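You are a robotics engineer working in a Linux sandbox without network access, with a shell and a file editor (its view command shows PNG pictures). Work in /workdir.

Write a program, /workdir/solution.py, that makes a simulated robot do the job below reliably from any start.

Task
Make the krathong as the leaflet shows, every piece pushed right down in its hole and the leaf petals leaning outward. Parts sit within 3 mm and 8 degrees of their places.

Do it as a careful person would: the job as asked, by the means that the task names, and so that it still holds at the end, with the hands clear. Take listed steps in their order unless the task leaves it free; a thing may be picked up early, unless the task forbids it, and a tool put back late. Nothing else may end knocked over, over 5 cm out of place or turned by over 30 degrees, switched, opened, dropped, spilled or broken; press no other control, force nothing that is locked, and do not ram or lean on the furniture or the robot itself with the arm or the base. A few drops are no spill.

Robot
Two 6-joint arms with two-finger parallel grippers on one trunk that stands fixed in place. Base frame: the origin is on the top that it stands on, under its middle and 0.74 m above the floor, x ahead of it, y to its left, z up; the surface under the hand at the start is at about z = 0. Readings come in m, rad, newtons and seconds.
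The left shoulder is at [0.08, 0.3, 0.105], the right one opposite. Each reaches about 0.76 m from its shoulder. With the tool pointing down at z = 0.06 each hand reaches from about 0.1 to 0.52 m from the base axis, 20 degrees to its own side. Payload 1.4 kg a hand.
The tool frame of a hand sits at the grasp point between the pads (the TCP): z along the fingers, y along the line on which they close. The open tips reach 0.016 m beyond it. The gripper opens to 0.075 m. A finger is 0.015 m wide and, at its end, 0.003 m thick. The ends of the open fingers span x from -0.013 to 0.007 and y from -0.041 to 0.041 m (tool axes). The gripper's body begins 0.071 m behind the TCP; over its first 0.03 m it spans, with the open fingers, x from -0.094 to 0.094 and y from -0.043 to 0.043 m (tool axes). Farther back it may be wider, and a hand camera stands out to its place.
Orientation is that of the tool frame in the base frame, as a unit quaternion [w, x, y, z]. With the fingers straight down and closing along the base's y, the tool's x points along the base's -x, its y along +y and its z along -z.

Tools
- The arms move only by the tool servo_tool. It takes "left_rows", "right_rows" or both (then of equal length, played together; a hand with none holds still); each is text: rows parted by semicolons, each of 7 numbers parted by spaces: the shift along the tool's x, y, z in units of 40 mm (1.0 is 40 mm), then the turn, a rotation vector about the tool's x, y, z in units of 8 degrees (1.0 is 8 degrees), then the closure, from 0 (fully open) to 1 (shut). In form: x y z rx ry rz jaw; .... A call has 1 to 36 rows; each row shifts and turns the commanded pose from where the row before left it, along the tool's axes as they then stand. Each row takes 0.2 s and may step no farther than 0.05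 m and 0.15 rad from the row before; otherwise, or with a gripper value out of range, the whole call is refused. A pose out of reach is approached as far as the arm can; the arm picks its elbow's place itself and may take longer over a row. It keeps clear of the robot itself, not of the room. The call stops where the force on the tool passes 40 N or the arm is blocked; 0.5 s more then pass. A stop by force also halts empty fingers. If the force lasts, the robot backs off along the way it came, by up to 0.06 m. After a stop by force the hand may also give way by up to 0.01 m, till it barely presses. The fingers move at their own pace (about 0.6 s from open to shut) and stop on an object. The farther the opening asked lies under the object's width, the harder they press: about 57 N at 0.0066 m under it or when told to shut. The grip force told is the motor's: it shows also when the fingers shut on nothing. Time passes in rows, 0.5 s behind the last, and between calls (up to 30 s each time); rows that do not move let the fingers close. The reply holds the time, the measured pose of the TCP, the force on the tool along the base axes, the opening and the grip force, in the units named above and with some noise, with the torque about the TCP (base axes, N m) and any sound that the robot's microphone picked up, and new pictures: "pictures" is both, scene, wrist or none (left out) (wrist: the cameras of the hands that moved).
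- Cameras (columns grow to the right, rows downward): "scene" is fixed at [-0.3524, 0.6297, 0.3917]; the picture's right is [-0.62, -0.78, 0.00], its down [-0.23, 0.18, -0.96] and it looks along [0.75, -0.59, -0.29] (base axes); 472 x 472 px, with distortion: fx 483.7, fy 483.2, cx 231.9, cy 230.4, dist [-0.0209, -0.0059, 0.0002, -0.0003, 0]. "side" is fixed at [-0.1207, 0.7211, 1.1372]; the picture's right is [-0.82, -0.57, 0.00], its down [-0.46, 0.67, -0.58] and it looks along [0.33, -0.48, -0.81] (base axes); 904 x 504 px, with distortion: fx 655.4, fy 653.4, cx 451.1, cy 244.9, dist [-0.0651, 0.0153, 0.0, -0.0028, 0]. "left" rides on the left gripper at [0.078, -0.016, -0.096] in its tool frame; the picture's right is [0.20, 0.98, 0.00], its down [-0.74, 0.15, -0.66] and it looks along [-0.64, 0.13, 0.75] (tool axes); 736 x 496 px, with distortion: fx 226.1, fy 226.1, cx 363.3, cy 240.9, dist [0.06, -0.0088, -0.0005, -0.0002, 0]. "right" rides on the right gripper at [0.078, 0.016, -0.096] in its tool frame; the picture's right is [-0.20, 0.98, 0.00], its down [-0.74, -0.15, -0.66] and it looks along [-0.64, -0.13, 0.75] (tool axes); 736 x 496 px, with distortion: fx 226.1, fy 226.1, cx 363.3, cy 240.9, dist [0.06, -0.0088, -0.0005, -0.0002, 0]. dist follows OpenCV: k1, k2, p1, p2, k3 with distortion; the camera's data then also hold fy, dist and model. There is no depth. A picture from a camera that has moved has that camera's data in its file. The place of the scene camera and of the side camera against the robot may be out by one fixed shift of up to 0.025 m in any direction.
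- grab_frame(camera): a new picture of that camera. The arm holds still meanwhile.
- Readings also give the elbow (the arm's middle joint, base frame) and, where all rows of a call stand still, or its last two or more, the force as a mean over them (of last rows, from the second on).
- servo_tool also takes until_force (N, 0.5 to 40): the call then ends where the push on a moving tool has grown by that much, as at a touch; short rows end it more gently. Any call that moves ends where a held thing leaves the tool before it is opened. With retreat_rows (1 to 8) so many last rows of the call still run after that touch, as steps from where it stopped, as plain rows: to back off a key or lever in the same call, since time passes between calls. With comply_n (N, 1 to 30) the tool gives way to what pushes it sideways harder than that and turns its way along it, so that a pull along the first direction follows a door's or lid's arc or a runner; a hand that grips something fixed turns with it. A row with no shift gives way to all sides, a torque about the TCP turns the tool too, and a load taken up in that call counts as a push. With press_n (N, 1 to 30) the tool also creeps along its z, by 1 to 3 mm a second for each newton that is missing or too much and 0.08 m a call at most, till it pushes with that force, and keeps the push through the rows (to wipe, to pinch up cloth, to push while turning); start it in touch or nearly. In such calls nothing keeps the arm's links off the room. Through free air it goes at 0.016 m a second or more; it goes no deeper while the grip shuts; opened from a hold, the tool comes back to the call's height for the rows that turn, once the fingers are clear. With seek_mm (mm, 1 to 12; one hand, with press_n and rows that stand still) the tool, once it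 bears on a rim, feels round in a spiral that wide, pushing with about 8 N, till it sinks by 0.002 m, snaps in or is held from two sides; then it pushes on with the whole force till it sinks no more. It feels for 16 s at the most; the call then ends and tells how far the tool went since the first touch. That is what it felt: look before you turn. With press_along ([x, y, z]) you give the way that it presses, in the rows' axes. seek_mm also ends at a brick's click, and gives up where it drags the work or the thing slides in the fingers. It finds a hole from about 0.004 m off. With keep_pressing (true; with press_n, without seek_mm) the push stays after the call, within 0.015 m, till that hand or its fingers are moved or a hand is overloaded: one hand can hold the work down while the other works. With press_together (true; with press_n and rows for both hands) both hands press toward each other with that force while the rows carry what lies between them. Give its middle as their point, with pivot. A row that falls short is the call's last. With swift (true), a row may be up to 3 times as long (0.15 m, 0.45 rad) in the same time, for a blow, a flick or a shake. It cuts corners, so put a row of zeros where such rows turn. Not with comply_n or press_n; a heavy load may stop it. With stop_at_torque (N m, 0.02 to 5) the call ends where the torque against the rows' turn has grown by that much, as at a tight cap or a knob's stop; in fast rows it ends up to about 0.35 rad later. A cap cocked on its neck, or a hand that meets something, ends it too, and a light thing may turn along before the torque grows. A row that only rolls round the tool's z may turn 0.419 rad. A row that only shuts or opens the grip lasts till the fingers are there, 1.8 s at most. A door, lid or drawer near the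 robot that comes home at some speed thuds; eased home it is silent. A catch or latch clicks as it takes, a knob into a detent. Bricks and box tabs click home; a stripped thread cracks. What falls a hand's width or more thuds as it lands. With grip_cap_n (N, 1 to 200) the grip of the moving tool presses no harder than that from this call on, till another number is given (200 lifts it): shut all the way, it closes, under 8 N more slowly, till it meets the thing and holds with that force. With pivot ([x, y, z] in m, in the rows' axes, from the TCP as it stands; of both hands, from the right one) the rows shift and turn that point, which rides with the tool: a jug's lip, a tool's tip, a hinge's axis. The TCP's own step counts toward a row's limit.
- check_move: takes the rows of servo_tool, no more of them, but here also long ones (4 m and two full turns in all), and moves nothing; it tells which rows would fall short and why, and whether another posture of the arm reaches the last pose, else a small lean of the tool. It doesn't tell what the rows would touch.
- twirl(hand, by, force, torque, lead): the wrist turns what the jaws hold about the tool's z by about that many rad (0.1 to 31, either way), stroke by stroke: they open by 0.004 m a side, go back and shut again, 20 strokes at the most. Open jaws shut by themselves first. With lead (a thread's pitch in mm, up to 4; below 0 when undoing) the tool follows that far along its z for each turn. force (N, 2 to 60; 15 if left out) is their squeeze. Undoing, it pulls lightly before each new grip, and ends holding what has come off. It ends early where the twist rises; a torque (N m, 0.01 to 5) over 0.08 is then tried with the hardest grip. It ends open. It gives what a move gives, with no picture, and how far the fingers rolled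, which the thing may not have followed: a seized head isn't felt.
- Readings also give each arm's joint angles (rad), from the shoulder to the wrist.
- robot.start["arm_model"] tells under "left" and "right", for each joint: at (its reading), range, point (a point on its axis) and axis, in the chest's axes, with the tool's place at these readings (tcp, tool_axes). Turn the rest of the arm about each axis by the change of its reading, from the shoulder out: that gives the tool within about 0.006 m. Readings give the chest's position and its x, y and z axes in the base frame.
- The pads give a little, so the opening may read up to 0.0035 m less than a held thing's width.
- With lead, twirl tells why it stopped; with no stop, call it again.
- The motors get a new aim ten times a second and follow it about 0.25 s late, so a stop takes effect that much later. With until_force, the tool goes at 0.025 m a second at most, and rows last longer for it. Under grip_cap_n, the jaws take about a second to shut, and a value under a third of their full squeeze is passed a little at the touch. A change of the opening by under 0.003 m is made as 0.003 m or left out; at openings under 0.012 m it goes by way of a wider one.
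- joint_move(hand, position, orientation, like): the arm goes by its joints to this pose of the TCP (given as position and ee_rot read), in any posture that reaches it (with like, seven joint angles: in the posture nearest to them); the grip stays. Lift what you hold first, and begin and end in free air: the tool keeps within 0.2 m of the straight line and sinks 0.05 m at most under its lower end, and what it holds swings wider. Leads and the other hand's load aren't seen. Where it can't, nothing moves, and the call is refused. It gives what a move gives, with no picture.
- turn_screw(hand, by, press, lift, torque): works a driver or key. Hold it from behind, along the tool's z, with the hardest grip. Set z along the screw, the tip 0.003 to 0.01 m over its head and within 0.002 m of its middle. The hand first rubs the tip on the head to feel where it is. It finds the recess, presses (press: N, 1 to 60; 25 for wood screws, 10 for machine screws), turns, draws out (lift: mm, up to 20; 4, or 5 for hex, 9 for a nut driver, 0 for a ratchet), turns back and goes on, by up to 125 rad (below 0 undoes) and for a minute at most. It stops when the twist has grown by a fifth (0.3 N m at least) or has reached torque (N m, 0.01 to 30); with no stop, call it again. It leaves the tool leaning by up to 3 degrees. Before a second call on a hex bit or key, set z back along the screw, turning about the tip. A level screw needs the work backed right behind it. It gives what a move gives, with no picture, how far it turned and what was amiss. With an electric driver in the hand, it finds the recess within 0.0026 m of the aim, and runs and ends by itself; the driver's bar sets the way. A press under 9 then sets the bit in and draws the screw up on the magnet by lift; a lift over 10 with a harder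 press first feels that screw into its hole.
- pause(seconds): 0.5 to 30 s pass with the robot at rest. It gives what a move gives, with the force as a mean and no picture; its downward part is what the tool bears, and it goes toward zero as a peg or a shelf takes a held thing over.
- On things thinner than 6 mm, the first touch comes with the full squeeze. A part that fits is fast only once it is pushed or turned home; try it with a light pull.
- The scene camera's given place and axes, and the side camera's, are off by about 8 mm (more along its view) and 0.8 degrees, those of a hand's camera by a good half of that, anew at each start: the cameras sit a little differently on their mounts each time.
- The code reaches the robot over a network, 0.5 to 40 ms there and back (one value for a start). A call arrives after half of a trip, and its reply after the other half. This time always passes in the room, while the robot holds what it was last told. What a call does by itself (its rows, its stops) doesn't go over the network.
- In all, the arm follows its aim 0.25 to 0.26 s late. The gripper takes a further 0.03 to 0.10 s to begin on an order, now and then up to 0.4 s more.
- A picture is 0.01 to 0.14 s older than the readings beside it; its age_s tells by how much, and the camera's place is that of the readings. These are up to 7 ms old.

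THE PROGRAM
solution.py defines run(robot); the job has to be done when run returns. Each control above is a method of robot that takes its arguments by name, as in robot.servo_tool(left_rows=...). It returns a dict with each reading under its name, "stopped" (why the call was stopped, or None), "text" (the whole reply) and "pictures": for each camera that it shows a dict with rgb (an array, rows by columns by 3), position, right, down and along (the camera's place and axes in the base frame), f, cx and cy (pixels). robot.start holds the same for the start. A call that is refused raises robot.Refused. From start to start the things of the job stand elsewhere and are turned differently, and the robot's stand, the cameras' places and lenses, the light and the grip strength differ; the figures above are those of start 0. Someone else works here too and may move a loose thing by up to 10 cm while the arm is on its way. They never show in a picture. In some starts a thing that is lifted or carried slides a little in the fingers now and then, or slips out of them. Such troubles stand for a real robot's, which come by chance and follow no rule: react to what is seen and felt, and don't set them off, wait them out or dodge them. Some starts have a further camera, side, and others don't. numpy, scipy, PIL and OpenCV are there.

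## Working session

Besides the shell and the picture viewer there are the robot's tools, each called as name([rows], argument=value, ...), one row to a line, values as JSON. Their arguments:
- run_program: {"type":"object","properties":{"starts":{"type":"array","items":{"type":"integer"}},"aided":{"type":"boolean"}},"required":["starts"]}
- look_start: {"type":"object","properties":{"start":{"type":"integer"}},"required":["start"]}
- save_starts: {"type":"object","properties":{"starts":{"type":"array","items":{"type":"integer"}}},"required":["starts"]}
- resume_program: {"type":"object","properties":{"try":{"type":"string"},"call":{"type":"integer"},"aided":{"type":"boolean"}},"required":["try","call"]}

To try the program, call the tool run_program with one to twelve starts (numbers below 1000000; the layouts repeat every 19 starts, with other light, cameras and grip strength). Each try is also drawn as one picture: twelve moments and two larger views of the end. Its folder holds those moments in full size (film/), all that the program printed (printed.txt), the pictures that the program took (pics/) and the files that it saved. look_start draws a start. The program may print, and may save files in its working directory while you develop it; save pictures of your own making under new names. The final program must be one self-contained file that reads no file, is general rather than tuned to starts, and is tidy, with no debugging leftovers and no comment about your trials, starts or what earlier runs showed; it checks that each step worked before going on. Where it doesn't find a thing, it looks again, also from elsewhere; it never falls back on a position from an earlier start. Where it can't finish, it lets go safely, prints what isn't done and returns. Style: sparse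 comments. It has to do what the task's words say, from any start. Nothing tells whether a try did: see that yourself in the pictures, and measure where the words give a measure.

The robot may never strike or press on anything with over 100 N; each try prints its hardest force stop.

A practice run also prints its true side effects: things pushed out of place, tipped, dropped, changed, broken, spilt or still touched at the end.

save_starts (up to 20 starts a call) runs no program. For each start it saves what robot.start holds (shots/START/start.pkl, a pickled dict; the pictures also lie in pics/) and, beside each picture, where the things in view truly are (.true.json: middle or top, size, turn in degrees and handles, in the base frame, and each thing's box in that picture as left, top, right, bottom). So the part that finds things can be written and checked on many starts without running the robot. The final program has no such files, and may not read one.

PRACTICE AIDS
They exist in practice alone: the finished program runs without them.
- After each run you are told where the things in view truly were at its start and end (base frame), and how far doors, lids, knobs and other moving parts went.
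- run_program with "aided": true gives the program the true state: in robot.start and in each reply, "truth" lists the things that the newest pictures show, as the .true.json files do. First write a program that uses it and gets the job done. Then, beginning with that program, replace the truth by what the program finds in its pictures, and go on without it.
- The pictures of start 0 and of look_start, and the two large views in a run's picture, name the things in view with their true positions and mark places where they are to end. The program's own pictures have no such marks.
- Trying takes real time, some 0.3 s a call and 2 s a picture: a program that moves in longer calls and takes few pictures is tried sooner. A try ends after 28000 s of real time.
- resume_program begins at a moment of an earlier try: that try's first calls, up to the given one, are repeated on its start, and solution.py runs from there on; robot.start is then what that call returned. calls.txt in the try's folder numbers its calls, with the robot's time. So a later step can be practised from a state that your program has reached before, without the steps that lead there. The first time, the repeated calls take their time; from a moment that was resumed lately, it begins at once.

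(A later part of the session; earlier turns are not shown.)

```bash
cd /workdir; cat prog/e_see.py prog/f_find.py
```

```text
# ---------------------------------------------------------------- finding the base, and the arms' own errors

def level_grid(centre, half, step):
    ticks = np.arange(-half, half, step)
    return centre + ticks[:, None, None] * EX + ticks[:, None] * EY


def dark_spots(view, centre, half, step=0.6 * MM):
    """Places and areas of the dark spots that have a pale, even rim."""
    grid = level_grid(centre, half, step)
    grey = view.colour(view.pixel(grid))[..., :2].mean(-1)
    ground = cv2.morphologyEx(cv2.GaussianBlur(grey, (0, 0), 1.6), cv2.MORPH_CLOSE, np.ones((27, 27)))
    labels = ndimage.label(grey < 0.68 * ground)[0]
    spots = []
    for k, (rows, columns) in enumerate(ndimage.find_objects(labels), 1):
        around = np.s_[max(rows.start - 6, 0):rows.stop + 6, max(columns.start - 6, 0):columns.stop + 6]
        spot = np.uint8(labels[around] == k)
        area = spot.sum() * step ** 2
        if 4e-6 < area < 260e-6:
            rim = cv2.dilate(spot, np.ones((9, 9))) > cv2.dilate(spot, np.ones((5, 5)))
            rim = grey[around][rim]
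            if len(rim) and np.percentile(rim, 5) > max(0.65 * np.median(rim), 25):
                spots.append([*grid[around][spot > 0].mean(0), area])
    return np.array(spots).reshape(-1, 4)


def locate_base(view, guess, half):
    """The base's pose as this picture alone shows it, turned like the guess; None if it isn't in sight."""
    holes = np.array([T[:3, 3] for _, T in HOLES])
    areas = np.array([ConvexHull(MOUTHS[kind][:, :2]).volume for kind, _ in HOLES])
    spots = dark_spots(view, guess[:3, 3], half)
    turns = turn(EZ, heading(guess[:, 0]) + DEG * np.arange(-60, 60, 2))
    best = 6.0, None, None
    for centre in spots[spots[:, 3] > 50e-6, :3]:
        near = spots[norm(spots[:, :3] - centre) < 0.12]
        for scale in np.arange(0.8, 1.3, 0.03) if len(near) > 8 else ():
            miss = norm(centre + scale * (holes @ turns.swapaxes(1, 2))[:, :, None] - near[:, :3])
            miss += np.abs(np.log(near[:, 3] / scale ** 2 / areas[:, None])) > 0.9
            score = np.exp(-(miss.min(2) / (5 * MM)) ** 2).sum(1)
            k = np.argmax(score)
            if score[k] > best[0]:
                best = score[k], pose(turns[k], centre), (near[miss[k].argmin(1), :3], miss[k].min(1) < 8 * MM)
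    if best[1] is None:
        return None
    T, (found, paired) = best[1:]
    uv = view.pixel(found[paired])
    x = optimize.least_squares(lambda x: (view.pixel(apply(T @ twist(x), holes[paired])) - uv).ravel(), np.zeros(6),
                               loss='soft_l1', f_scale=0.5, x_scale=np.repeat([0.01, 0.05], 3)).x
    return T @ twist(x)


def locate_rack(views, side):
    """The rack on this side: the pale oblong of its board first, then its edges and holes."""
    step = 4 * MM
    grid = level_grid([0.33, 0.3 * SIDE[side], BOARD[2]], 0.38, step)
    P, votes, count = grid.reshape(-1, 3), 0, 0
    for view in views:
        red, green, blue = view.colour(view.pixel(P)).T + 1
        seen = view.sees(P) & (green < 1.04 * red) & (norm(P - view.eye()) < 0.55)
        votes, count = votes + seen * np.tanh((green / red - 0.82) / 0.04), count + seen
    pale = np.float32(votes / (count + 1)).reshape(grid.shape[:2])
    pale[grid[..., 1] * SIDE[side] < -0.02] = 0
    best = -np.inf, None
    for R in turn(EZ, DEG * np.arange(-20, 21, 2)):
        beyond = (np.abs(level_grid(0, 0.24, step) @ R)[..., :2] - BOARD[:2]).max(-1)
        score = cv2.filter2D(pale, -1, np.where(beyond < 0, 0.3 + (beyond > -0.02), -1.0 * (beyond < 0.02)))
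        if score.max() > best[0]:
            best = score.max(), pose(R, P[score.argmax()] * [1, 1, 0])
    rack = Holder(rack_shape(side), rack_holes(side), best[1], ((0.01, 0.01, 0.001), (0.001, 0.001, 0.05)))
    matches = fit(views, [rack], reaches=(7, 4, 3, 2), fixed=[view.node for view in views])
    return rack if agreement(matches, rack, within=2)[0] > 0.2 else None


def sighting(view, landmark, T, others=()):
    """The landmark's pose in the camera's frame, fitted from T on, with its covariance; None if it fits badly."""
    thing = Thing(landmark.shape, T, (8 * MM, 3 * DEG))
    share, count = agreement(fit([view], [thing], others, (5, 3, 2, 1.5), [view.node]), thing)
    if share < 0.55 or count < 50:
        return None
    return SimpleNamespace(view=view, landmark=landmark, T=inv(view.camera()) @ thing.T, cover=thing.node.cover)


def adjoint(T):
    R = T[:3, :3]
    return np.block([[R, np.cross(T[:3, 3], R.T).T], [np.zeros((3, 3)), R]])


def calibrate(arms, sightings):
    """Finds the arms' errors, and the places of the landmarks on the table, that explain the sightings."""
    landmarks = list({s.landmark: None for s in sightings})
    play = np.diag(np.repeat([0.6 * MM, 0.15 * DEG], 3) ** 2)
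    whiten = []
    for s in sightings:
        A = adjoint(inv(s.view.mount @ s.T))
        whiten.append(np.linalg.inv(np.linalg.cholesky(s.cover + A @ play @ A.T)))
    whiten, seen = np.array(whiten), np.array([s.T for s in sightings])
    q, which = np.array([s.view.q for s in sightings]), [landmarks.index(s.landmark) for s in sightings]
    starts = np.array([landmark.T for landmark in landmarks])
    n = len(arms) * len(ERROR_SPREAD)

    def unpack(x):
        moves = x[n:].reshape(-1, 3)
        return (x[:n].reshape(len(arms), -1) * ERROR_SPREAD,
                starts @ pose(turn(EZ, 0.1 * moves[:, 2]), 0.02 * moves * [1, 1, 0]))

    def misses(x):
        errors, places = unpack(x)
        cameras = np.zeros(seen.shape)
        for arm, error in zip(arms, errors):
            own = np.array([s.view.arm is arm for s in sightings])
            cameras[own] = arm.tool(q, error)[own] @ arm.mount(error)
        miss = (whiten @ untwist(inv(cameras @ seen) @ places[which])[..., None])[..., 0]
        return np.r_[(miss / (1 + (miss ** 2).sum(1, keepdims=True) / 20) ** 0.25).ravel(), x[:n], 0.2 * x[n:]]

    start = np.r_[np.ravel([arm.error / ERROR_SPREAD for arm in arms]), np.zeros(3 * len(landmarks))]
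    errors, places = unpack(optimize.least_squares(misses, start, max_nfev=12).x)
    for arm, error in zip(arms, errors):
        arm.error = error
    for landmark, T in zip(landmarks, places):
        landmark.node = Node(T)


def meet(eye_a, ray_a, eye_b, ray_b):
    """Where two rays pass nearest to each other, and by what angle they miss."""
    d, c = eye_b - eye_a, (ray_a * ray_b).sum(-1)
    u, v = (ray_a * d).sum(-1), (ray_b * d).sum(-1)
    s, t = (u - c * v) / (1 - c * c + 1e-9), (c * u - v) / (1 - c * c + 1e-9)
    a, b = eye_a + s[:, None] * ray_a, eye_b + t[:, None] * ray_b
    return (a + b) / 2, np.where((s > 0.05) & (t > 0.05) & (c < 0.99), norm(a - b) / np.abs(s + t), 1)


def feature_points(views):
    """Places of the details ahead that two pictures have in common."""
    sift, found, points = cv2.SIFT_create(2500, contrastThreshold=0.012), [], [np.zeros((0, 3))]
    for view in views:
        keys, codes = sift.detectAndCompute(cv2.cvtColor(view.rgb, cv2.COLOR_RGB2GRAY), None)
        rays = view.ray([key.pt for key in keys])
        k = view.sees(view.eye() + 0.3 * rays) & (rays[:, 0] > 0.1)
        if k.any():
            found.append((view.eye(), rays[k], unit(np.sqrt(codes[k])).astype(np.float32)))
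    for (eye_a, rays_a, codes_a), (eye_b, rays_b, codes_b) in itertools.combinations(found, 2):
        alike = codes_a @ codes_b.T
        a = np.flatnonzero(alike.argmax(0)[alike.argmax(1)] == np.arange(len(alike)))
        b = alike.argmax(1)[a]
        P, miss = meet(eye_a, rays_a[a], eye_b, rays_b[b])
        points.append(P[(miss < 0.004) & (alike[a, b] > 0.88)])
    return np.vstack(points)


def locate_leaflet(views):
    """The leaflet and the room behind it: a steep plane full of details that faces the robot."""
    P = feature_points(views)
    P = P[(np.abs(P - [0.6, 0, 0.2]) < [0.22, 0.6, 0.17]).all(1)]
    if len(P) < 60:
        return None
    a, b, c = P[RNG.integers(len(P), size=(3, 4000))]
    normals = unit(np.cross(b - a, c - a))
    normals *= -np.sign(normals[:, :1])
    counts = [(np.abs((P - p) @ n) < 5 * MM).sum() * (n[0] < -0.6 and 0 < n[2] < 0.7) for p, n in zip(a, normals)]
    k = np.argmax(counts)
    P = P[np.abs((P - a[k]) @ normals[k]) < 6 * MM]
    if counts[k] < 50:
        return None
    normal = np.linalg.svd(P - P.mean(0), full_matrices=False)[2][2]
    T = pose(frame(normal * -np.sign(normal[0]), EZ), P.mean(0))
    P = apply(inv(T), P)
    P = P[cKDTree(P).query(P, 8)[0][:, -1] < 0.04]
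    low, high = P[:, 1].min() - 0.03, P[:, 1].max() + 0.03
    ground = -T[2, 3] / T[2, 0]
    return Thing(Shape([Solid(box((ground, low, -0.2), (ground + 0.34, high, 3 * MM)))]), T)


# ---------------------------------------------------------------- finding the pieces

MAIN_TINT = {'petal': 'green', 'marigold': 'orange', 'amaranth': 'purple', 'candle': 'yellow', 'incense': 'red'}
FLOWERS, STICKS = ('marigold', 'amaranth'), ('candle', 'incense')
SURE = {'petal': 0.62, 'marigold': 0.55, 'amaranth': 0.55, 'candle': 0.55, 'incense': 0.42}


class Piece(Thing):
    def __init__(self, kind, T, spread=(6 * MM, 12 * DEG)):
        super().__init__(piece_shape(kind), T, spread)
        self.kind, self.quality, self.upright = kind, 1.0, False

    @property
    def centre(self):
        return apply(self.T, self.shape.hull.centre)

    @property
    def sure(self):
        return self.quality > SURE[self.kind]

    def overlaps(self, other):
        inner = apply(self.T, probes(self.kind)[0])
        return isinstance(other, Piece) and (norm(self.centre - other.centre) < 9 * MM
                                             or (other.distance(inner) < 0).mean() > 0.4)


def votes(views, P, tints, partly=0.0):
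    """The share of the pictures in which each point shows each tint; another piece's tint counts partly."""
    table = np.array([[1.0 if name == tint else partly * (name in MAIN_TINT.values()) for tint in tints] for name in TINTS])
    total, count = np.zeros((len(P), len(tints))), np.full((len(P), 1), 0.4)
    for view in views:
        seen = view.tint_at(P)
        weight = ((seen != TINTS.index('hidden')) * np.minimum(0.3 / norm(P - view.eye()), 1) ** 3)[:, None]
        total += weight * table[seen]
        count += weight
    return total / count


def best_views(views, point, count, things=()):
    """The nearest pictures that show the point."""
    around = point + 0.015 * np.eye(4, 3)
    ranked = sorted((norm(view.eye() - point), k) for k, view in enumerate(views) if view.sees(around, things).sum() > 2)
    return [views[k] for n, (far, k) in enumerate(ranked[:count]) if n < 3 or far < 1.7 * ranked[0][0]]


@functools.lru_cache(None)
def probes(kind):
    """Points just inside a piece's parts, with their tints and weights."""
    points, tints, weights = [], [], []
    for solid in piece_shape(kind).solids:
        if solid.colour in TINTS:
            inner = solid.points.mean(0) + (solid.points - solid.points.mean(0)) * (0.8 if solid.radius > 6 * MM else 0.3)
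            if kind in STICKS:
                inner = along(solid.points[:, 2].min().clip(0) * EZ, solid.points[:, 2].max() * EZ, 2 * MM)
            chosen = [inner.mean(0)]
            for _ in range(int(solid.radius / (3 * MM))):
                chosen.append(inner[cdist(inner, chosen).min(1).argmax()])
            points += chosen
            tints += [solid.colour] * len(chosen)
            weights += [len(chosen) ** -0.6] * len(chosen)
    return np.array(points), tints, np.array(weights) / sum(weights)


def clearance(P, things):
    """How far points are from the table and the things."""
    return gaps(P, 0.0, things)


def ground_under(spot, things):
    column = spot * [1, 1, 0] + np.arange(100, -1, -1)[:, None] * 0.5 * MM * EZ
    return column[np.argmax(clearance(column, things) <= 0)]


def likely_poses(views, kind, spot, known, count=5):
    """Poses round the spot at which the piece rests on something, and its parts show their tints in the pictures."""
    points, tints, weights = probes(kind)
    names, main = sorted(set(tints)), points[np.array(tints) == MAIN_TINT[kind]].mean(0)
    corners = piece_shape(kind).points[::1 if kind == 'petal' else 3]
    step, cells = 2.2 * MM, int((min(norm(corners - main).max(), 0.06) + 0.018) / (2.2 * MM))
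    grid = spot + step * np.moveaxis(np.mgrid[-cells:cells + 1, -cells:cells + 1, -cells:cells + 1], 0, -1)
    free, field = clearance(grid, known), np.zeros(grid.shape[:3] + (len(names),), np.float32)
    field[free > -2 * MM] = votes(views, grid[free > -2 * MM], names, 0.5)
    field = ndimage.gaussian_filter(field, (0.6, 0.6, 0.6, 0))
    which = [names.index(tint) for tint in tints]

    def cell(T, P):
        return tuple(np.moveaxis(np.rint((apply(T, P) - spot) / step).astype(int).clip(-cells, cells) + cells, -1, 0))

    def merit(T):
        lowest = free[cell(T, corners)].min(-1)
        return field[(*cell(T, points), which)] @ weights - 25 * (np.abs(lowest) - 2.5 * MM).clip(0, 0.01)

    n = 24000 if kind == 'petal' else 6000
    R = (turn(EZ, RNG.uniform(-np.pi, np.pi, n)) @ turn(EX, RNG.normal(np.pi / 2, 0.6, n))
         @ turn(EZ, np.pi * RNG.integers(2, size=n) + RNG.normal(0, 0.6, n)))
    T = pose(R, RNG.normal(spot, 8 * MM, (n, 3)) - R @ main)
    if kind == 'petal':
        bud, odds = points[tints.index('white')], field[..., names.index('white')].ravel().astype(float) ** 8 + 1e-12
        T[::2, :3, 3] = grid.reshape(-1, 3)[RNG.choice(len(odds), n // 2, p=odds / odds.sum())] - R[::2] @ bud
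    T = T[norm(apply(T, main) - spot) < 0.03]
    for keep, scale in ((400, 1), (300, 0.7), (200, 0.5), (150, 0.4), (100, 0.3), (100, 0.2), (100, 0.15)):
        T = T[np.argsort(-merit(T))[:keep]]
        moves = RNG.normal(size=(len(T), 16, 6)) * np.repeat([3 * MM, 12 * DEG], 3) * scale
        moves[:, 0] = 0
        pivots = pose(p=points[RNG.integers(len(points), size=(len(T), 16))])
        T = T[:, None] @ pivots @ twist(moves) @ inv(pivots)
        T = T[np.arange(len(T)), merit(T).argmax(1)]
    chosen = []
    for each in T[np.argsort(-merit(T))]:
        if merit(each) > 0.35 and all(differ(kind, each, other) for other in chosen):
            chosen.append(each)
    return chosen[:count]


def differ(kind, A, B):
    far, wide = gap(A, B)
    return far > 8 * MM or (wide if kind == 'petal' else norm(A[:3, 2] - B[:3, 2])) > 0.45


def turned_over(T):
    """The pose of a petal that has the same outline but shows its other face."""
    return T @ pose(turn(unit([0, 0.24, 1]), np.pi))


def quality(matches, piece):
    """How well a piece's parts and marks lie on the edges: each colour counts by the root of its length."""
    parts = np.array([agreement(matches, piece, [colour]) for colour in np.unique(piece.shape.colours)])
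    return parts[:, 0] @ np.sqrt(parts[:, 1]) / (np.sqrt(parts[:, 1]).sum() + 1)


def fitted(views, kind, T, others, upright=False):
    """A piece moved from T onto the pictures' edges. Its quality is less where it lacks its tint, floats or sinks."""
    piece = Piece(kind, T, ((4 * MM, 4 * MM, 0.5 * MM), (DEG, DEG, 4 * DEG)) if upright else (6 * MM, 12 * DEG))
    piece.quality = quality(fit(views, [piece], others, (5, 3, 2, 1.5), [view.node for view in views]), piece)
    piece.upright = upright
    if kind != 'incense':
        piece.quality -= max(0.4 - tint_share(views, piece), 0)
    if not upright:
        resting = piece.shape.solids[-1] if kind in FLOWERS else piece.shape
        sunk, floating = (clearance(apply(piece.T, part.points), others).min() for part in (piece.shape, resting))
        piece.quality -= 0.05 + 30 * (max(-sunk - 3 * MM, 0) + max(floating - 3 * MM, 0))
    return piece


def tint_share(views, piece):
    points, tints, _ = probes(piece.kind)
    tint = MAIN_TINT[piece.kind]
    return votes(views, apply(piece.T, points[np.array(tints) == tint]), [tint]).mean()


def piece_in(views, kind, hole, known):
    """The piece that stands in a hole, if there seems to be one."""
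    views = best_views(views, hole[:3, 3] + 0.025 * EZ, 9, known)
    poses = [hole, hole @ pose(turn(EZ, np.pi))][:1 + (kind == 'petal')]
    tries = [fitted(views, kind, T, known, True) for T in poses
             if len(views) > 1 and (kind == 'incense' or tint_share(views, Piece(kind, T)) > 0.4)]
    return max(tries, key=lambda piece: piece.quality, default=None)


def piece_at(views, kind, spot, known):
    """The piece that best explains what the pictures show at the spot."""
    views, tries = best_views(views, spot + 5 * MM * EZ, 9, [thing for thing in known if isinstance(thing, Holder)]), []
    if len(views) < 2:
        return None
    if kind in FLOWERS:
        ground = ground_under(spot, [thing for thing in known if isinstance(thing, Holder)])
        for R in (np.eye(3), turn(EX, np.pi)):
            tries.append(fitted(views, kind, pose(R, ground - (piece_shape(kind).points @ R[2]).min() * EZ), known, True))
            if tries[-1].quality > SURE[kind] + 0.15:
                return tries[-1]
    for T in likely_poses(views, kind, spot, known):
        tries.append(fitted(views, kind, T, known))
        if kind == 'petal':
            tries.append(fitted(views, kind, turned_over(tries[-1].T), known))
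        if max(piece.quality for piece in tries) > SURE[kind] + 0.1:
            break
    return max(tries, key=lambda piece: piece.quality, default=None)


def find_pieces(views, kind, count, P, known):
    """Up to so many pieces of a kind that lie among the points and are not known yet; the clearest are taken first."""
    found, tree = [], cKDTree(P)

    def claim():
        for view in views:
            view.claim([thing for thing in known + found if isinstance(thing, Piece)])

    def take(piece, least):
        if piece and piece.quality > least and not any(piece.overlaps(other) for other in known + found):
            found.append(piece)
            claim()

    claim()
    for rack in known:
        for name, T in rack.holes if isinstance(rack, Holder) else ():
            if name == kind and len(found) < count and tree.query((rack.T @ T)[:3, 3])[0] < 0.01:
                take(piece_in(views, kind, rack.T @ T, known + found), SURE[kind])
    if len(found) < count:
        P = P[votes(views, P, [MAIN_TINT[kind]])[:, 0] > 0.25]
        around = cKDTree(P).query_ball_point(P, 13 * MM)
    for least in (SURE[kind], 0.3):
        untried = np.ones(len(P), bool)
        for _ in range(2 * (count - len(found)) + 2):
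            if len(found) == count:
                break
            share = votes(views, P, [MAIN_TINT[kind]])[:, 0] * untried
            if not (share > 0.3).any():
                break
            spot = P[np.argmax([(share[near] ** 4).sum() for near in around] * (share > 0.3))]
            piece = piece_at(views, kind, spot, known + found)
            take(piece, least)
            untried &= norm(P - spot) > 20 * MM
    return found
```

```bash
cd /workdir; cat prog/g_scout.py; cat dev/devlib.py dev/work.py dev/grips.py
```

```text
# ---------------------------------------------------------------- the map of the table

COUNTS = Counter(kind for kind, _ in HOLES)
HOLDER_PLAY = (2 * MM, 2 * MM, 0.3 * MM), (0.05 * DEG, 0.05 * DEG, 0.5 * DEG)


def post(y):
    return block((-0.5, y, 0), (0.3, 0.95, 1))


def lattice(low, high, step):
    return np.stack(np.meshgrid(*map(np.arange, low, high, np.broadcast_to(step, 3)), indexing='ij'), -1).reshape(-1, 3)


class Scout(Rig):
    """Looks the table over, and keeps a map of what is on it."""

    def __init__(self, robot):
        super().__init__(robot)
        self.base, self.racks, self.loose, self.seated = None, [], [], {}
        self.views, self.sightings = [], []
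        # Where things may be before the cameras have shown them.
        self.backdrop = [post(0.47), block((0.47, -0.8, 0), (0.9, 0.7, 0.33))]
        self.unseen = [block((0.12, -0.8, 0), (0.7, 0.7, 0.15))]

    def holders(self):
        return [self.base] * bool(self.base) + self.racks

    def things(self, but=None):
        return [thing for thing in self.holders() + list(self.seated.values()) + self.loose if thing is not but]

    def obstacles(self, but=None):
        return STAND + self.backdrop + self.unseen + self.things(but)

    def rise(self):
        for arm in self.arms:
            self.play(arm, arm.q - np.outer(np.linspace(0.05, 0.45, 6), np.eye(6)[1]))
        for arm in self.arms:
            self.travel(arm, PARK)

    def recalibrate(self):
        calibrate(self.arms, self.sightings)
        for view in self.views:
            view.renew()

    def balance(self, view, T):
        """Sets the camera's gains so that the base's top has its known colour."""
        P = apply(T, np.vstack([ring(r * MM, n=30) for r in range(12, 72, 5)]))
        view.arm.gains *= np.float32(BASE_COLOUR / np.median(view.colour(view.pixel(P[view.sees(P)])), 0))

    def study_base(self, arm, count=6):
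        """Looks at the base from postures as unlike as can be, and learns the arm's errors from that."""
        postures = []
        for attempt in range(count + 8):
            guess = self.base.T if self.base else pose(p=(0.3, -0.02, BASE_TOP))
            q = self.viewpoints(arm, guess[:3, 3], (0.22, 0.32) if postures else (0.3, 0.35),
                                (45 if postures else 62, 90))
            rim = apply(guess, ring(0.09 if postures else 0.17))
            worth = self.in_sight(arm, q, rim).mean(1) ** 3
            if postures:
                worth *= cdist(q, postures, w=[2, 2, 2, 1, 1, 0.4]).min(1)
            try:
                self.travel(arm, q[np.argmax(worth)])
            except Setback:
                continue
            view = self.look(arm)
            self.views.append(view)
            T = locate_base(view, guess, 0.15 if postures else 0.27)
            if T is None:
                continue
            base = self.base or Holder(base_shape(), HOLES, pose(turn(EZ, heading(T[:, 0])), [*T[:2, 3], BASE_TOP]))
            seen = sighting(view, base, T)
            if seen:
                if not postures:
                    self.balance(view, T)
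                self.base = base
                postures.append(arm.q)
                self.sightings.append(seen)
                self.recalibrate()
            if len(postures) == count:
                return
        raise Setback('the base was not found')

    def survey(self, arm, points, count, distance, earlier=(), hiding=()):
        """Pictures that, with the earlier ones, show the points from several sides."""
        def sharpness(rays):
            return np.minimum(distance[0] * 1.2 / norm(rays), 1) ** 1.5

        views = []
        for _ in range(count + 3):
            q = self.viewpoints(arm, points, distance, (35, 90)) if len(views) < count else []
            if not len(q):
                break
            eyes = (arm.tool(q) @ arm.mount())[:, :3, 3]
            rays = points - eyes[:, None]
            worth = self.in_sight(arm, q, points) * sharpness(rays)
            for thing in hiding:
                worth *= [~thing.crossed(eye, points) for eye in eyes]
            for view in [*earlier, *views]:
                old = points - view.eye()
                alike = np.exp(-(norm(unit(rays) - unit(old)) / 0.4) ** 2)
                worth *= 1 - view.sees(points) * sharpness(old) * (0.4 + 0.55 * alike)
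            try:
                self.travel(arm, q[np.argmax(worth.sum(1))])
            except Setback:
                continue
            views.append(self.look(arm))
        return views

    def field(self, step, heights=(0.02, 0.021)):
        """Points over the table where pieces may be."""
        P = lattice((0.08, -0.72, heights[0]), (0.58, 0.66, heights[1]), step)
        for thing in self.backdrop[:3] if self.racks else ():
            P = P[thing.distance(P * [1, 1, 0] + 5 * MM * EZ) > 0]
        return P[np.min([norm(P - foot(hand)) for hand in SIDE], 0) < 0.57]

    def sweep(self, arm, count, earlier=()):
        P = self.field(0.04)
        P = P[(P[:, 1] * SIDE[arm.hand] > -0.04) & (np.abs(norm(P - foot(arm.hand)) - 0.32) < 0.23)]
        views = self.survey(arm, P, count, (0.24, 0.34), earlier)
        self.travel(arm, PARK)
        return views

    def find_racks(self, views):
        racks = [locate_rack([view for view in views if view.arm is arm], arm.hand) for arm in self.arms]
        if None in racks:
            return False
        self.racks = racks
        edge = apply(racks[0].T, racks[0].shape.points)[:, 1].max()
        basket = block((BOARD[0] + 8 * MM, -0.25, 0), (0.45, BOARD[1], 0.15), racks[1].T)
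        far = min(rack.T[0, 3] for rack in racks) + BOARD[0]
        self.backdrop = [post(edge + 0.12), basket, locate_leaflet(views) or block((far, -0.3, 0), (0.9, 0.4, 0.33))]
        return True

    def align(self, views, reaches=(5, 3, 2, 1.5)):
        """Fits the pictures' poses and the holders' to each other."""
        for holder in self.holders():
            holder.node.reset(holder.T, HOLDER_PLAY)
        return fit(views, self.holders(), self.things(), reaches)

    def missing(self, kind):
        known = list(self.seated.values()) + [arm.held for arm in self.arms if arm.held] + self.loose
        return COUNTS[kind] - sum(piece.kind == kind and piece.sure for piece in known)

    def update(self, views, P):
        """Fits the map's pieces among the points to the pictures, and looks there for those that are missing."""
        tree = cKDTree(P)
        for piece in sorted(self.loose, key=lambda piece: -piece.quality):
            showing = best_views(views, piece.centre, 9, self.holders())
            if len(showing) > 1 and tree.query(piece.centre)[0] < 0.015:
                self.loose.remove(piece)
                piece = fitted(showing, piece.kind, piece.T, self.things(), piece.upright)
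                self.loose += [piece] * piece.sure
        for kind in COUNTS:
            if self.missing(kind):
                self.loose += find_pieces(views, kind, self.missing(kind), P, self.things())
                doubtful = sorted((piece for piece in self.loose if piece.kind == kind and not piece.sure),
                                  key=lambda piece: -piece.quality)
                self.loose = [piece for piece in self.loose if piece not in doubtful[self.missing(kind):]]

    def look_closer(self, spot, radius=0.06, count=4):
        """Takes new pictures of a place from near by, and maps it anew."""
        points = spot + ring(0.5 * radius, 0.01, 6)
        views = []
        for arm in sorted(self.arms, key=lambda arm: norm(foot(arm.hand) - spot)):
            if len(views) < 3:
                views += self.survey(arm, points, count, (0.1 + radius, 0.18 + radius), views, self.holders())
        if len(views) > 1:
            self.align(views)
            P = self.field((4 * MM, 4 * MM, 6 * MM), (4 * MM, 0.08))
            self.update(views, P[norm((P - spot)[:, :2]) < radius])

    def search(self, views):
        self.align(views, (8, 4, 2, 1.5))
        self.update(views, self.field((5 * MM, 5 * MM, 6 * MM), (4 * MM, 0.07)))
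        self.unseen = []
        for piece in list(self.loose):
            if piece in self.loose and not piece.sure:
                self.look_closer(piece.centre)

    def look_around(self):
        self.rise()
        for arm in self.arms:
            self.study_base(arm)
            self.views += self.sweep(arm, 5)
        for _ in range(3):
            found = self.find_racks(self.views)
            for arm in self.arms:
                self.views += self.sweep(arm, 4, self.views)
            if found:
                break
        else:
            raise Setback('the racks were not found')
        for _ in range(2):
            seen = (sighting(view, holder, holder.T) for view in self.views for holder in self.holders())
            self.sightings = [each for each in seen if each]
            self.recalibrate()
        self.find_racks(self.views)
        self.search(self.views)
"""Practice-only helpers: plain dumps of what the program saw."""
import pickle, time, traceback, cv2, numpy as np
import core as C
np.set_printoptions(precision=2, suppress=True, linewidth=170)
def png(rgb): return cv2.imencode('.png', np.ascontiguousarray(rgb), [cv2.IMWRITE_PNG_COMPRESSION, 1])[1]
def plain_start(start):
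    s = dict(start); s['pictures'] = {h: dict(start['pictures'][h]) for h in ('left', 'right')}
    return s
class Recorder:
    """Mixin: notes every picture with both arms' readings."""
    def look(self, arm):
        view = super().look(arm)
        view.note = dict(hand=arm.hand, q={a.hand: a.q for a in self.arms}, width={a.hand: a.width for a in self.arms})
        self.__dict__.setdefault('shots', []).append(dict(view.note, png=png(view.rgb)))
        return view
def state(S):
    """The map as plain data."""
    return dict(start=plain_start(S.robot.start), error={a.hand: a.error for a in S.arms}, gains={a.hand: a.gains for a in S.arms},
                mount={a.hand: a.given_mount for a in S.arms},
                base=S.base.T if S.base else None, racks=[r.T for r in S.racks], backdrop=[(b.shape.points, b.T) for b in S.backdrop],
                loose=[(p.kind, p.T, p.quality, p.upright) for p in S.loose], seated={k: (p.kind, p.node.T) for k, p in S.seated.items()},
                held={a.hand: a.held and (a.held.kind, a.held.node.T, a.site) for a in S.arms},
                q={a.hand: a.q for a in S.arms}, aim={a.hand: a.aim for a in S.arms}, asked={a.hand: a.asked for a in S.arms},
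                extra={k: getattr(S, k) for k in getattr(S, 'KEEP', ())}, lag={a.hand: (a.drift, a.lead) for a in S.arms})
def set_state(S, d):
    for a in S.arms:
        a.error, a.gains, a.given_mount = d['error'][a.hand], d['gains'][a.hand], d['mount'][a.hand]
        a.q, a.aim, a.asked = d['q'][a.hand], d['aim'][a.hand], d['asked'][a.hand]
        if d['lag'][a.hand] is not None: a.drift, a.lead = d['lag'][a.hand]
    S.base = C.Holder(C.base_shape(tuple(sorted(d['seated']))), C.HOLES, d['base']); S.unseen = []
    S.racks = [C.Holder(C.rack_shape(s), C.rack_holes(s), T) for s, T in zip(C.SIDE, d['racks'])]
    S.backdrop = [C.Thing(C.Shape([C.Solid(P)]), T) for P, T in d['backdrop']]; S.loose = []
    for kind, T, quality, upright in d['loose']:
        S.loose.append(C.Piece(kind, T)); S.loose[-1].quality, S.loose[-1].upright = quality, upright
    for k, (kind, T) in d['seated'].items():
        S.seated[k] = C.Piece(kind, T); S.seated[k].node.parent = S.base.node
    for p in S.loose: p.node.cover = np.diag(np.repeat([5e-4, .02], 3) ** 2)
    for k, v in d['extra'].items(): setattr(S, k, v)
def dump(S, name='map.pkl'):
    pickle.dump(dict(state(S), shots=S.shots, surveyed=len(S.views)), open(name, 'wb'))
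def replay(S, s):
    for a in S.arms: a.q, a.width = s['q'][a.hand], s['width'][a.hand]
    a = getattr(S, s['hand']); o = S.other(a)
    return C.View(a, cv2.imdecode(s['png'], 1), a.blockers(3) + o.blockers())
def restore(path, cls=None, views=True):
    d = pickle.load(open(path, 'rb'))
    class R: start = d['start']
    S = (cls or C.Scout)(R()); set_state(S, d); S.shots = d['shots']
    if views:
        V = [replay(S, s) for s in d['shots']]; S.views, S.later = V[:d['surveyed']], V[d['surveyed']:]
    for a in S.arms: a.q, a.width = d['q'][a.hand], d['asked'][a.hand]
    return S
class Logged:
    """Wraps the robot: keeps every reply, prints the stops."""
    def __init__(self, robot):
        self.robot, self.start, self.Refused, self.log = robot, robot.start, robot.Refused, []
    def __getattr__(self, name):
        def call(**k):
            r = getattr(self.robot, name)(**k)
            self.log.append((name, k, {a: b for a, b in r.items() if a not in ('pictures', 'text')}))
            why = r.get('stopped') or next((v for a, v in r.items() if 'out of reach' in a), None)
            if why:
                h = 'left' if 'left_rows' in k else 'right'
                print('  call', len(self.log), h, str(why)[:90], np.delete(r[h + '_joint angles'], 2), np.round(r[h + '_ft_force']))
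            return r
        return call
def crop(view, things, t, half=.05, n=240, gamma=.7, others=None):
    Cm = view.camera(); d = np.asarray(t) - Cm[:3, 3]; R = C.frame(d, np.cross(d, C.EZ + [1e-3, 0, 0])); g = np.linspace(-half, half, n); X_, Y_ = np.meshgrid(g, g)
    W = np.asarray(t) + X_[..., None] * R[:, 0] + Y_[..., None] * R[:, 1]
    im = cv2.remap(np.ascontiguousarray((view.rgb * view.arm.gains)[..., ::-1]).astype(np.float32), view.pixel(W).astype(np.float32), None, cv2.INTER_CUBIC)
    im = (255 * (im.clip(0, 255) / 255.) ** gamma).astype(np.uint8); ff = C.norm(d) * (n - 1) / 2 / half
    for tg in things:
        m = C.match(view, tg, others or things, 2)
        if m is None: continue
        p = (C.apply(tg.T, m.P) - Cm[:3, 3]) @ R; uv = p[:, :2] / p[:, 2:] * ff + (n - 1) / 2
        for u, w, e in zip(uv, m.weight, m.miss):
            if np.abs(u).max() < 3000: cv2.circle(im, (int(round(u[0] * 16)), int(round(u[1] * 16))), 12, (255, 255, 0) if w > .3 and abs(e) < 1.2 else (0, 0, 255), -1, cv2.LINE_AA, 4)
    return im
def six(T): x = C.untwist(T); return '[%.1f %.1f %.1f|%.1f %.1f %.1f]' % (*x[:3] * 1e3, *np.degrees(x[3:]))
class Tracer(Recorder):
    """Mixin: a log of the steps in log.txt, crops of every fit in fits/, and a state to resume from at each step."""
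    base_calls = 0
    def calls(self): return self.base_calls + len(self.robot.log)
    def say(self, *a):
        with open('log.txt', 'a') as f: print('%d' % self.calls(), *a, file=f)
    def checkpoint(self, what):
        import os; os.makedirs('states', exist_ok=True)
        if self.robot.log and self.robot.log[-1][0] != 'servo_tool': self.play(self.left, [self.left.aim])
        pickle.dump(dict(state(self), calls=self.calls()), open('states/%04d.pkl' % self.calls(), 'wb')); self.say('==', what, '(%.0f s)' % (time.time() - self.t0))
    def fix(self, arms, pieces, landmarks, *a, **k):
        import os; os.makedirs('fits', exist_ok=True)
        before = [p.node.T for p in pieces]; seen = super().fix(arms, pieces, landmarks, *a, **k); p = pieces[0] if pieces else None
        if p is None: return seen
        at = C.apply(p.T, [0, 0, .012 if p.kind != 'incense' else .03])
        for v in seen.views:
            im = crop(v, [*landmarks, *pieces], at, others=seen.others); cv2.putText(im, '%d%s q%.2f' % (self.calls(), v.arm.hand[0], p.quality), (2, 12), 0, .45, (255, 255, 255))
            cv2.imwrite('fits/%04d%s.jpg' % (self.calls(), v.arm.hand[0]), im, [cv2.IMWRITE_JPEG_QUALITY, 92])
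        k = getattr(self, 'target', None)
        self.say('  fix', p.kind[:3], 'q%.2f' % p.quality, 'moved', six(C.inv(before[0]) @ p.node.T), 'drift', *['%.1f' % (1e3 * C.norm(v.node.T[:3, 3] - v.node.prior[:3, 3])) for v in seen.views],
                 *(['hole', six(C.inv(self.hole(k)) @ p.T), 'tip', np.round(1e3 * C.apply(C.inv(self.hole(k)) @ p.T, C.TIP), 1)] if k is not None else []),
                 *['w%.1f f%.1f' % (a.width * 1e3, a.squeeze) for a in self.arms if a.held])
        return seen
    def pick(self, plan):
        self.checkpoint('pick %s %s tilt %d by %s site %d lean %d risk %.1f cost %.1f' % (plan.piece.kind, plan.piece.centre.round(3), np.degrees(np.arccos(plan.piece.T[2, 2].clip(-1, 1))), plan.arm.hand, plan.site,
                        np.degrees(np.arccos(-plan.G[2, 2].clip(-1, 1))), plan.risk, plan.cost))
        return super().pick(plan)
    def close(self, arm, *a):
        super().close(arm, *a); self.say('  closed %s w%.1f f%.1f' % (arm.hand, arm.width * 1e3, arm.squeeze))
    def hand_over(self, giver, plan):
        self.checkpoint('hand over from %s cost %.1f' % (giver.hand, plan.cost)); return super().hand_over(giver, plan)
    def set_in(self, arm, k, *a):
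        self.checkpoint('set %s in %d by %s' % (arm.held.kind, k, arm.hand)); self.target = k
        try: return super().set_in(arm, k, *a)
        finally: self.target = None
def begin(cls, robot, path=None):
    """A job on this robot, from the start or from a saved state."""
    if not path:
        S = cls(Logged(robot))
    else:
        d = pickle.load(open(path, 'rb')); now = robot.start; L = Logged(robot); L.start = d['start']; S = cls(L); set_state(S, d)
        S.base_calls = d.get('calls', 0)
        for a in S.arms:
            a.read(now); h = d['held'][a.hand]
            if h:
                a.held, a.site = C.Piece(h[0], h[1]), h[2]; g = C.GRIPS[h[0]][h[2]]; a.held.quality = .6
                a.held.shape = C.piece_shape(h[0], round(min(a.width / g.width, 1), 2) if g.tight else 1.); a.held.node.cover = np.diag(np.repeat([1e-3, .04], 3) ** 2)
    S.t0 = time.time(); return S
def true_names(S):
    """Practice only: the simulator's numbering of the mapped pieces."""
    import sys; sys.path.insert(0, '/workdir/tmp'); from truth import start_truth
    soft = [p for p in S.loose if p.kind not in C.STICKS]; P = np.array([p.centre for p in soft])
    n = min(range(19), key=lambda n: C.cdist(P, [t['centre'] for t in start_truth(n)]).min(1).mean()); T = start_truth(n); names = {}
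    for p in soft:
        same = [t for t in T if p.kind in t['name']]; k = C.cdist([p.centre], [t['centre'] for t in same]).argmin()
        names[p] = '%s%d@%s' % (p.kind, k + 1, np.round(same[k]['centre'][:2], 2))
    return n, names
from devlib import *
from core import *
STATE, MOST = '/workdir/runs/021_start9/map.pkl', 3
class Dev(Tracer, Worker): pass
def run(robot):
    S = begin(Dev, robot, STATE); n = 0
    try:
        for kind in COUNTS:
            while S.free_holes(kind) and n < MOST:
                holder = next((a for a in S.arms if a.held), None)
                if holder: S.carry_on(holder); n += not any(a.held for a in S.arms)
                else: S.pick(S.choose(kind))
    except Exception: traceback.print_exc()
    S.checkpoint('end'); pickle.dump(S.robot.log, open('calls.pkl', 'wb'))
from devlib import *
from core import *
class Done(Exception): pass
class Dev(Tracer, Worker):
    def raw(self, arm, widths, tiny=.003, **k):
        r = self.robot.robot.servo_tool(**{arm.hand + '_rows': ';'.join('0 0 %g 0 0 0 %.5f' % (tiny * (-1) ** i, 1 - w / 75) for i, w in enumerate(widths))}, **k)
        self.robot.log.append(('servo_tool', k, {a: b for a, b in r.items() if a not in ('pictures', 'text')})); arm.read(r); arm.asked = widths[-1] * MM
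        dt = r['time_s'] - getattr(self, 't', 0); self.t = r['time_s']; self.dt = dt
        if r['stopped']: arm.aim = arm.q
        return '%.1f/%.0f%s' % (arm.width * 1e3, arm.squeeze, '!' if r['stopped'] else '')
    def close(self, arm, piece, site):
        n = {'petal0': 43, 'petal1': 18, 'marigold0': 33, 'amaranth0': 22}[piece.kind + str(site)] + self.more; out = []
        for k in range(8):
            self.raw(arm, [n + 11]); self.raw(arm, [n + 7] * 4)
            rows = {'a': [n + .4], 'b': [n + .4, n + 1.6], 'c': [n + .4, n + 1.9]}[self.way]
            o = self.raw(arm, rows); o += '@%.1f' % self.dt
            out.append('>'.join([o] + [self.raw(arm, rows[-1:] * 4) for _ in range(1)]))
        print(self.names[piece].split('@')[0], site, self.way, n, ' '.join(out))
        self.raw(arm, [n + 10]); self.withdraw(arm); raise Done
def run(robot):
    S = begin(Dev, robot, '/workdir/runs/021_start9/map.pkl'); n, S.names = true_names(S)
    for kind, site, ways in (('marigold', 0, 'abc'), ('amaranth', 0, 'bac'), ('petal', 1, 'bac'), ('petal', 0, 'abc')):
        O = S.outlook(kind); ways = list(ways); S.more = 0
        for p in sorted((p for p in S.loose if p.kind == kind and (not site or p.T[2, 2] < .7)), key=lambda p: (not S.in_hole(p), -abs(p.T[2, 2]) * (1 - 2 * site))):
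            if not ways: break
            S.way = ways[0]
            try:
                plan = S.plan_pick(p, S.left if kind == 'petal' else S.right, site, O, 4)
                if plan.risk < 4: S.pick(plan)
            except Done: ways.pop(0)
            except Setback as e: S.say('SETBACK', e)
```

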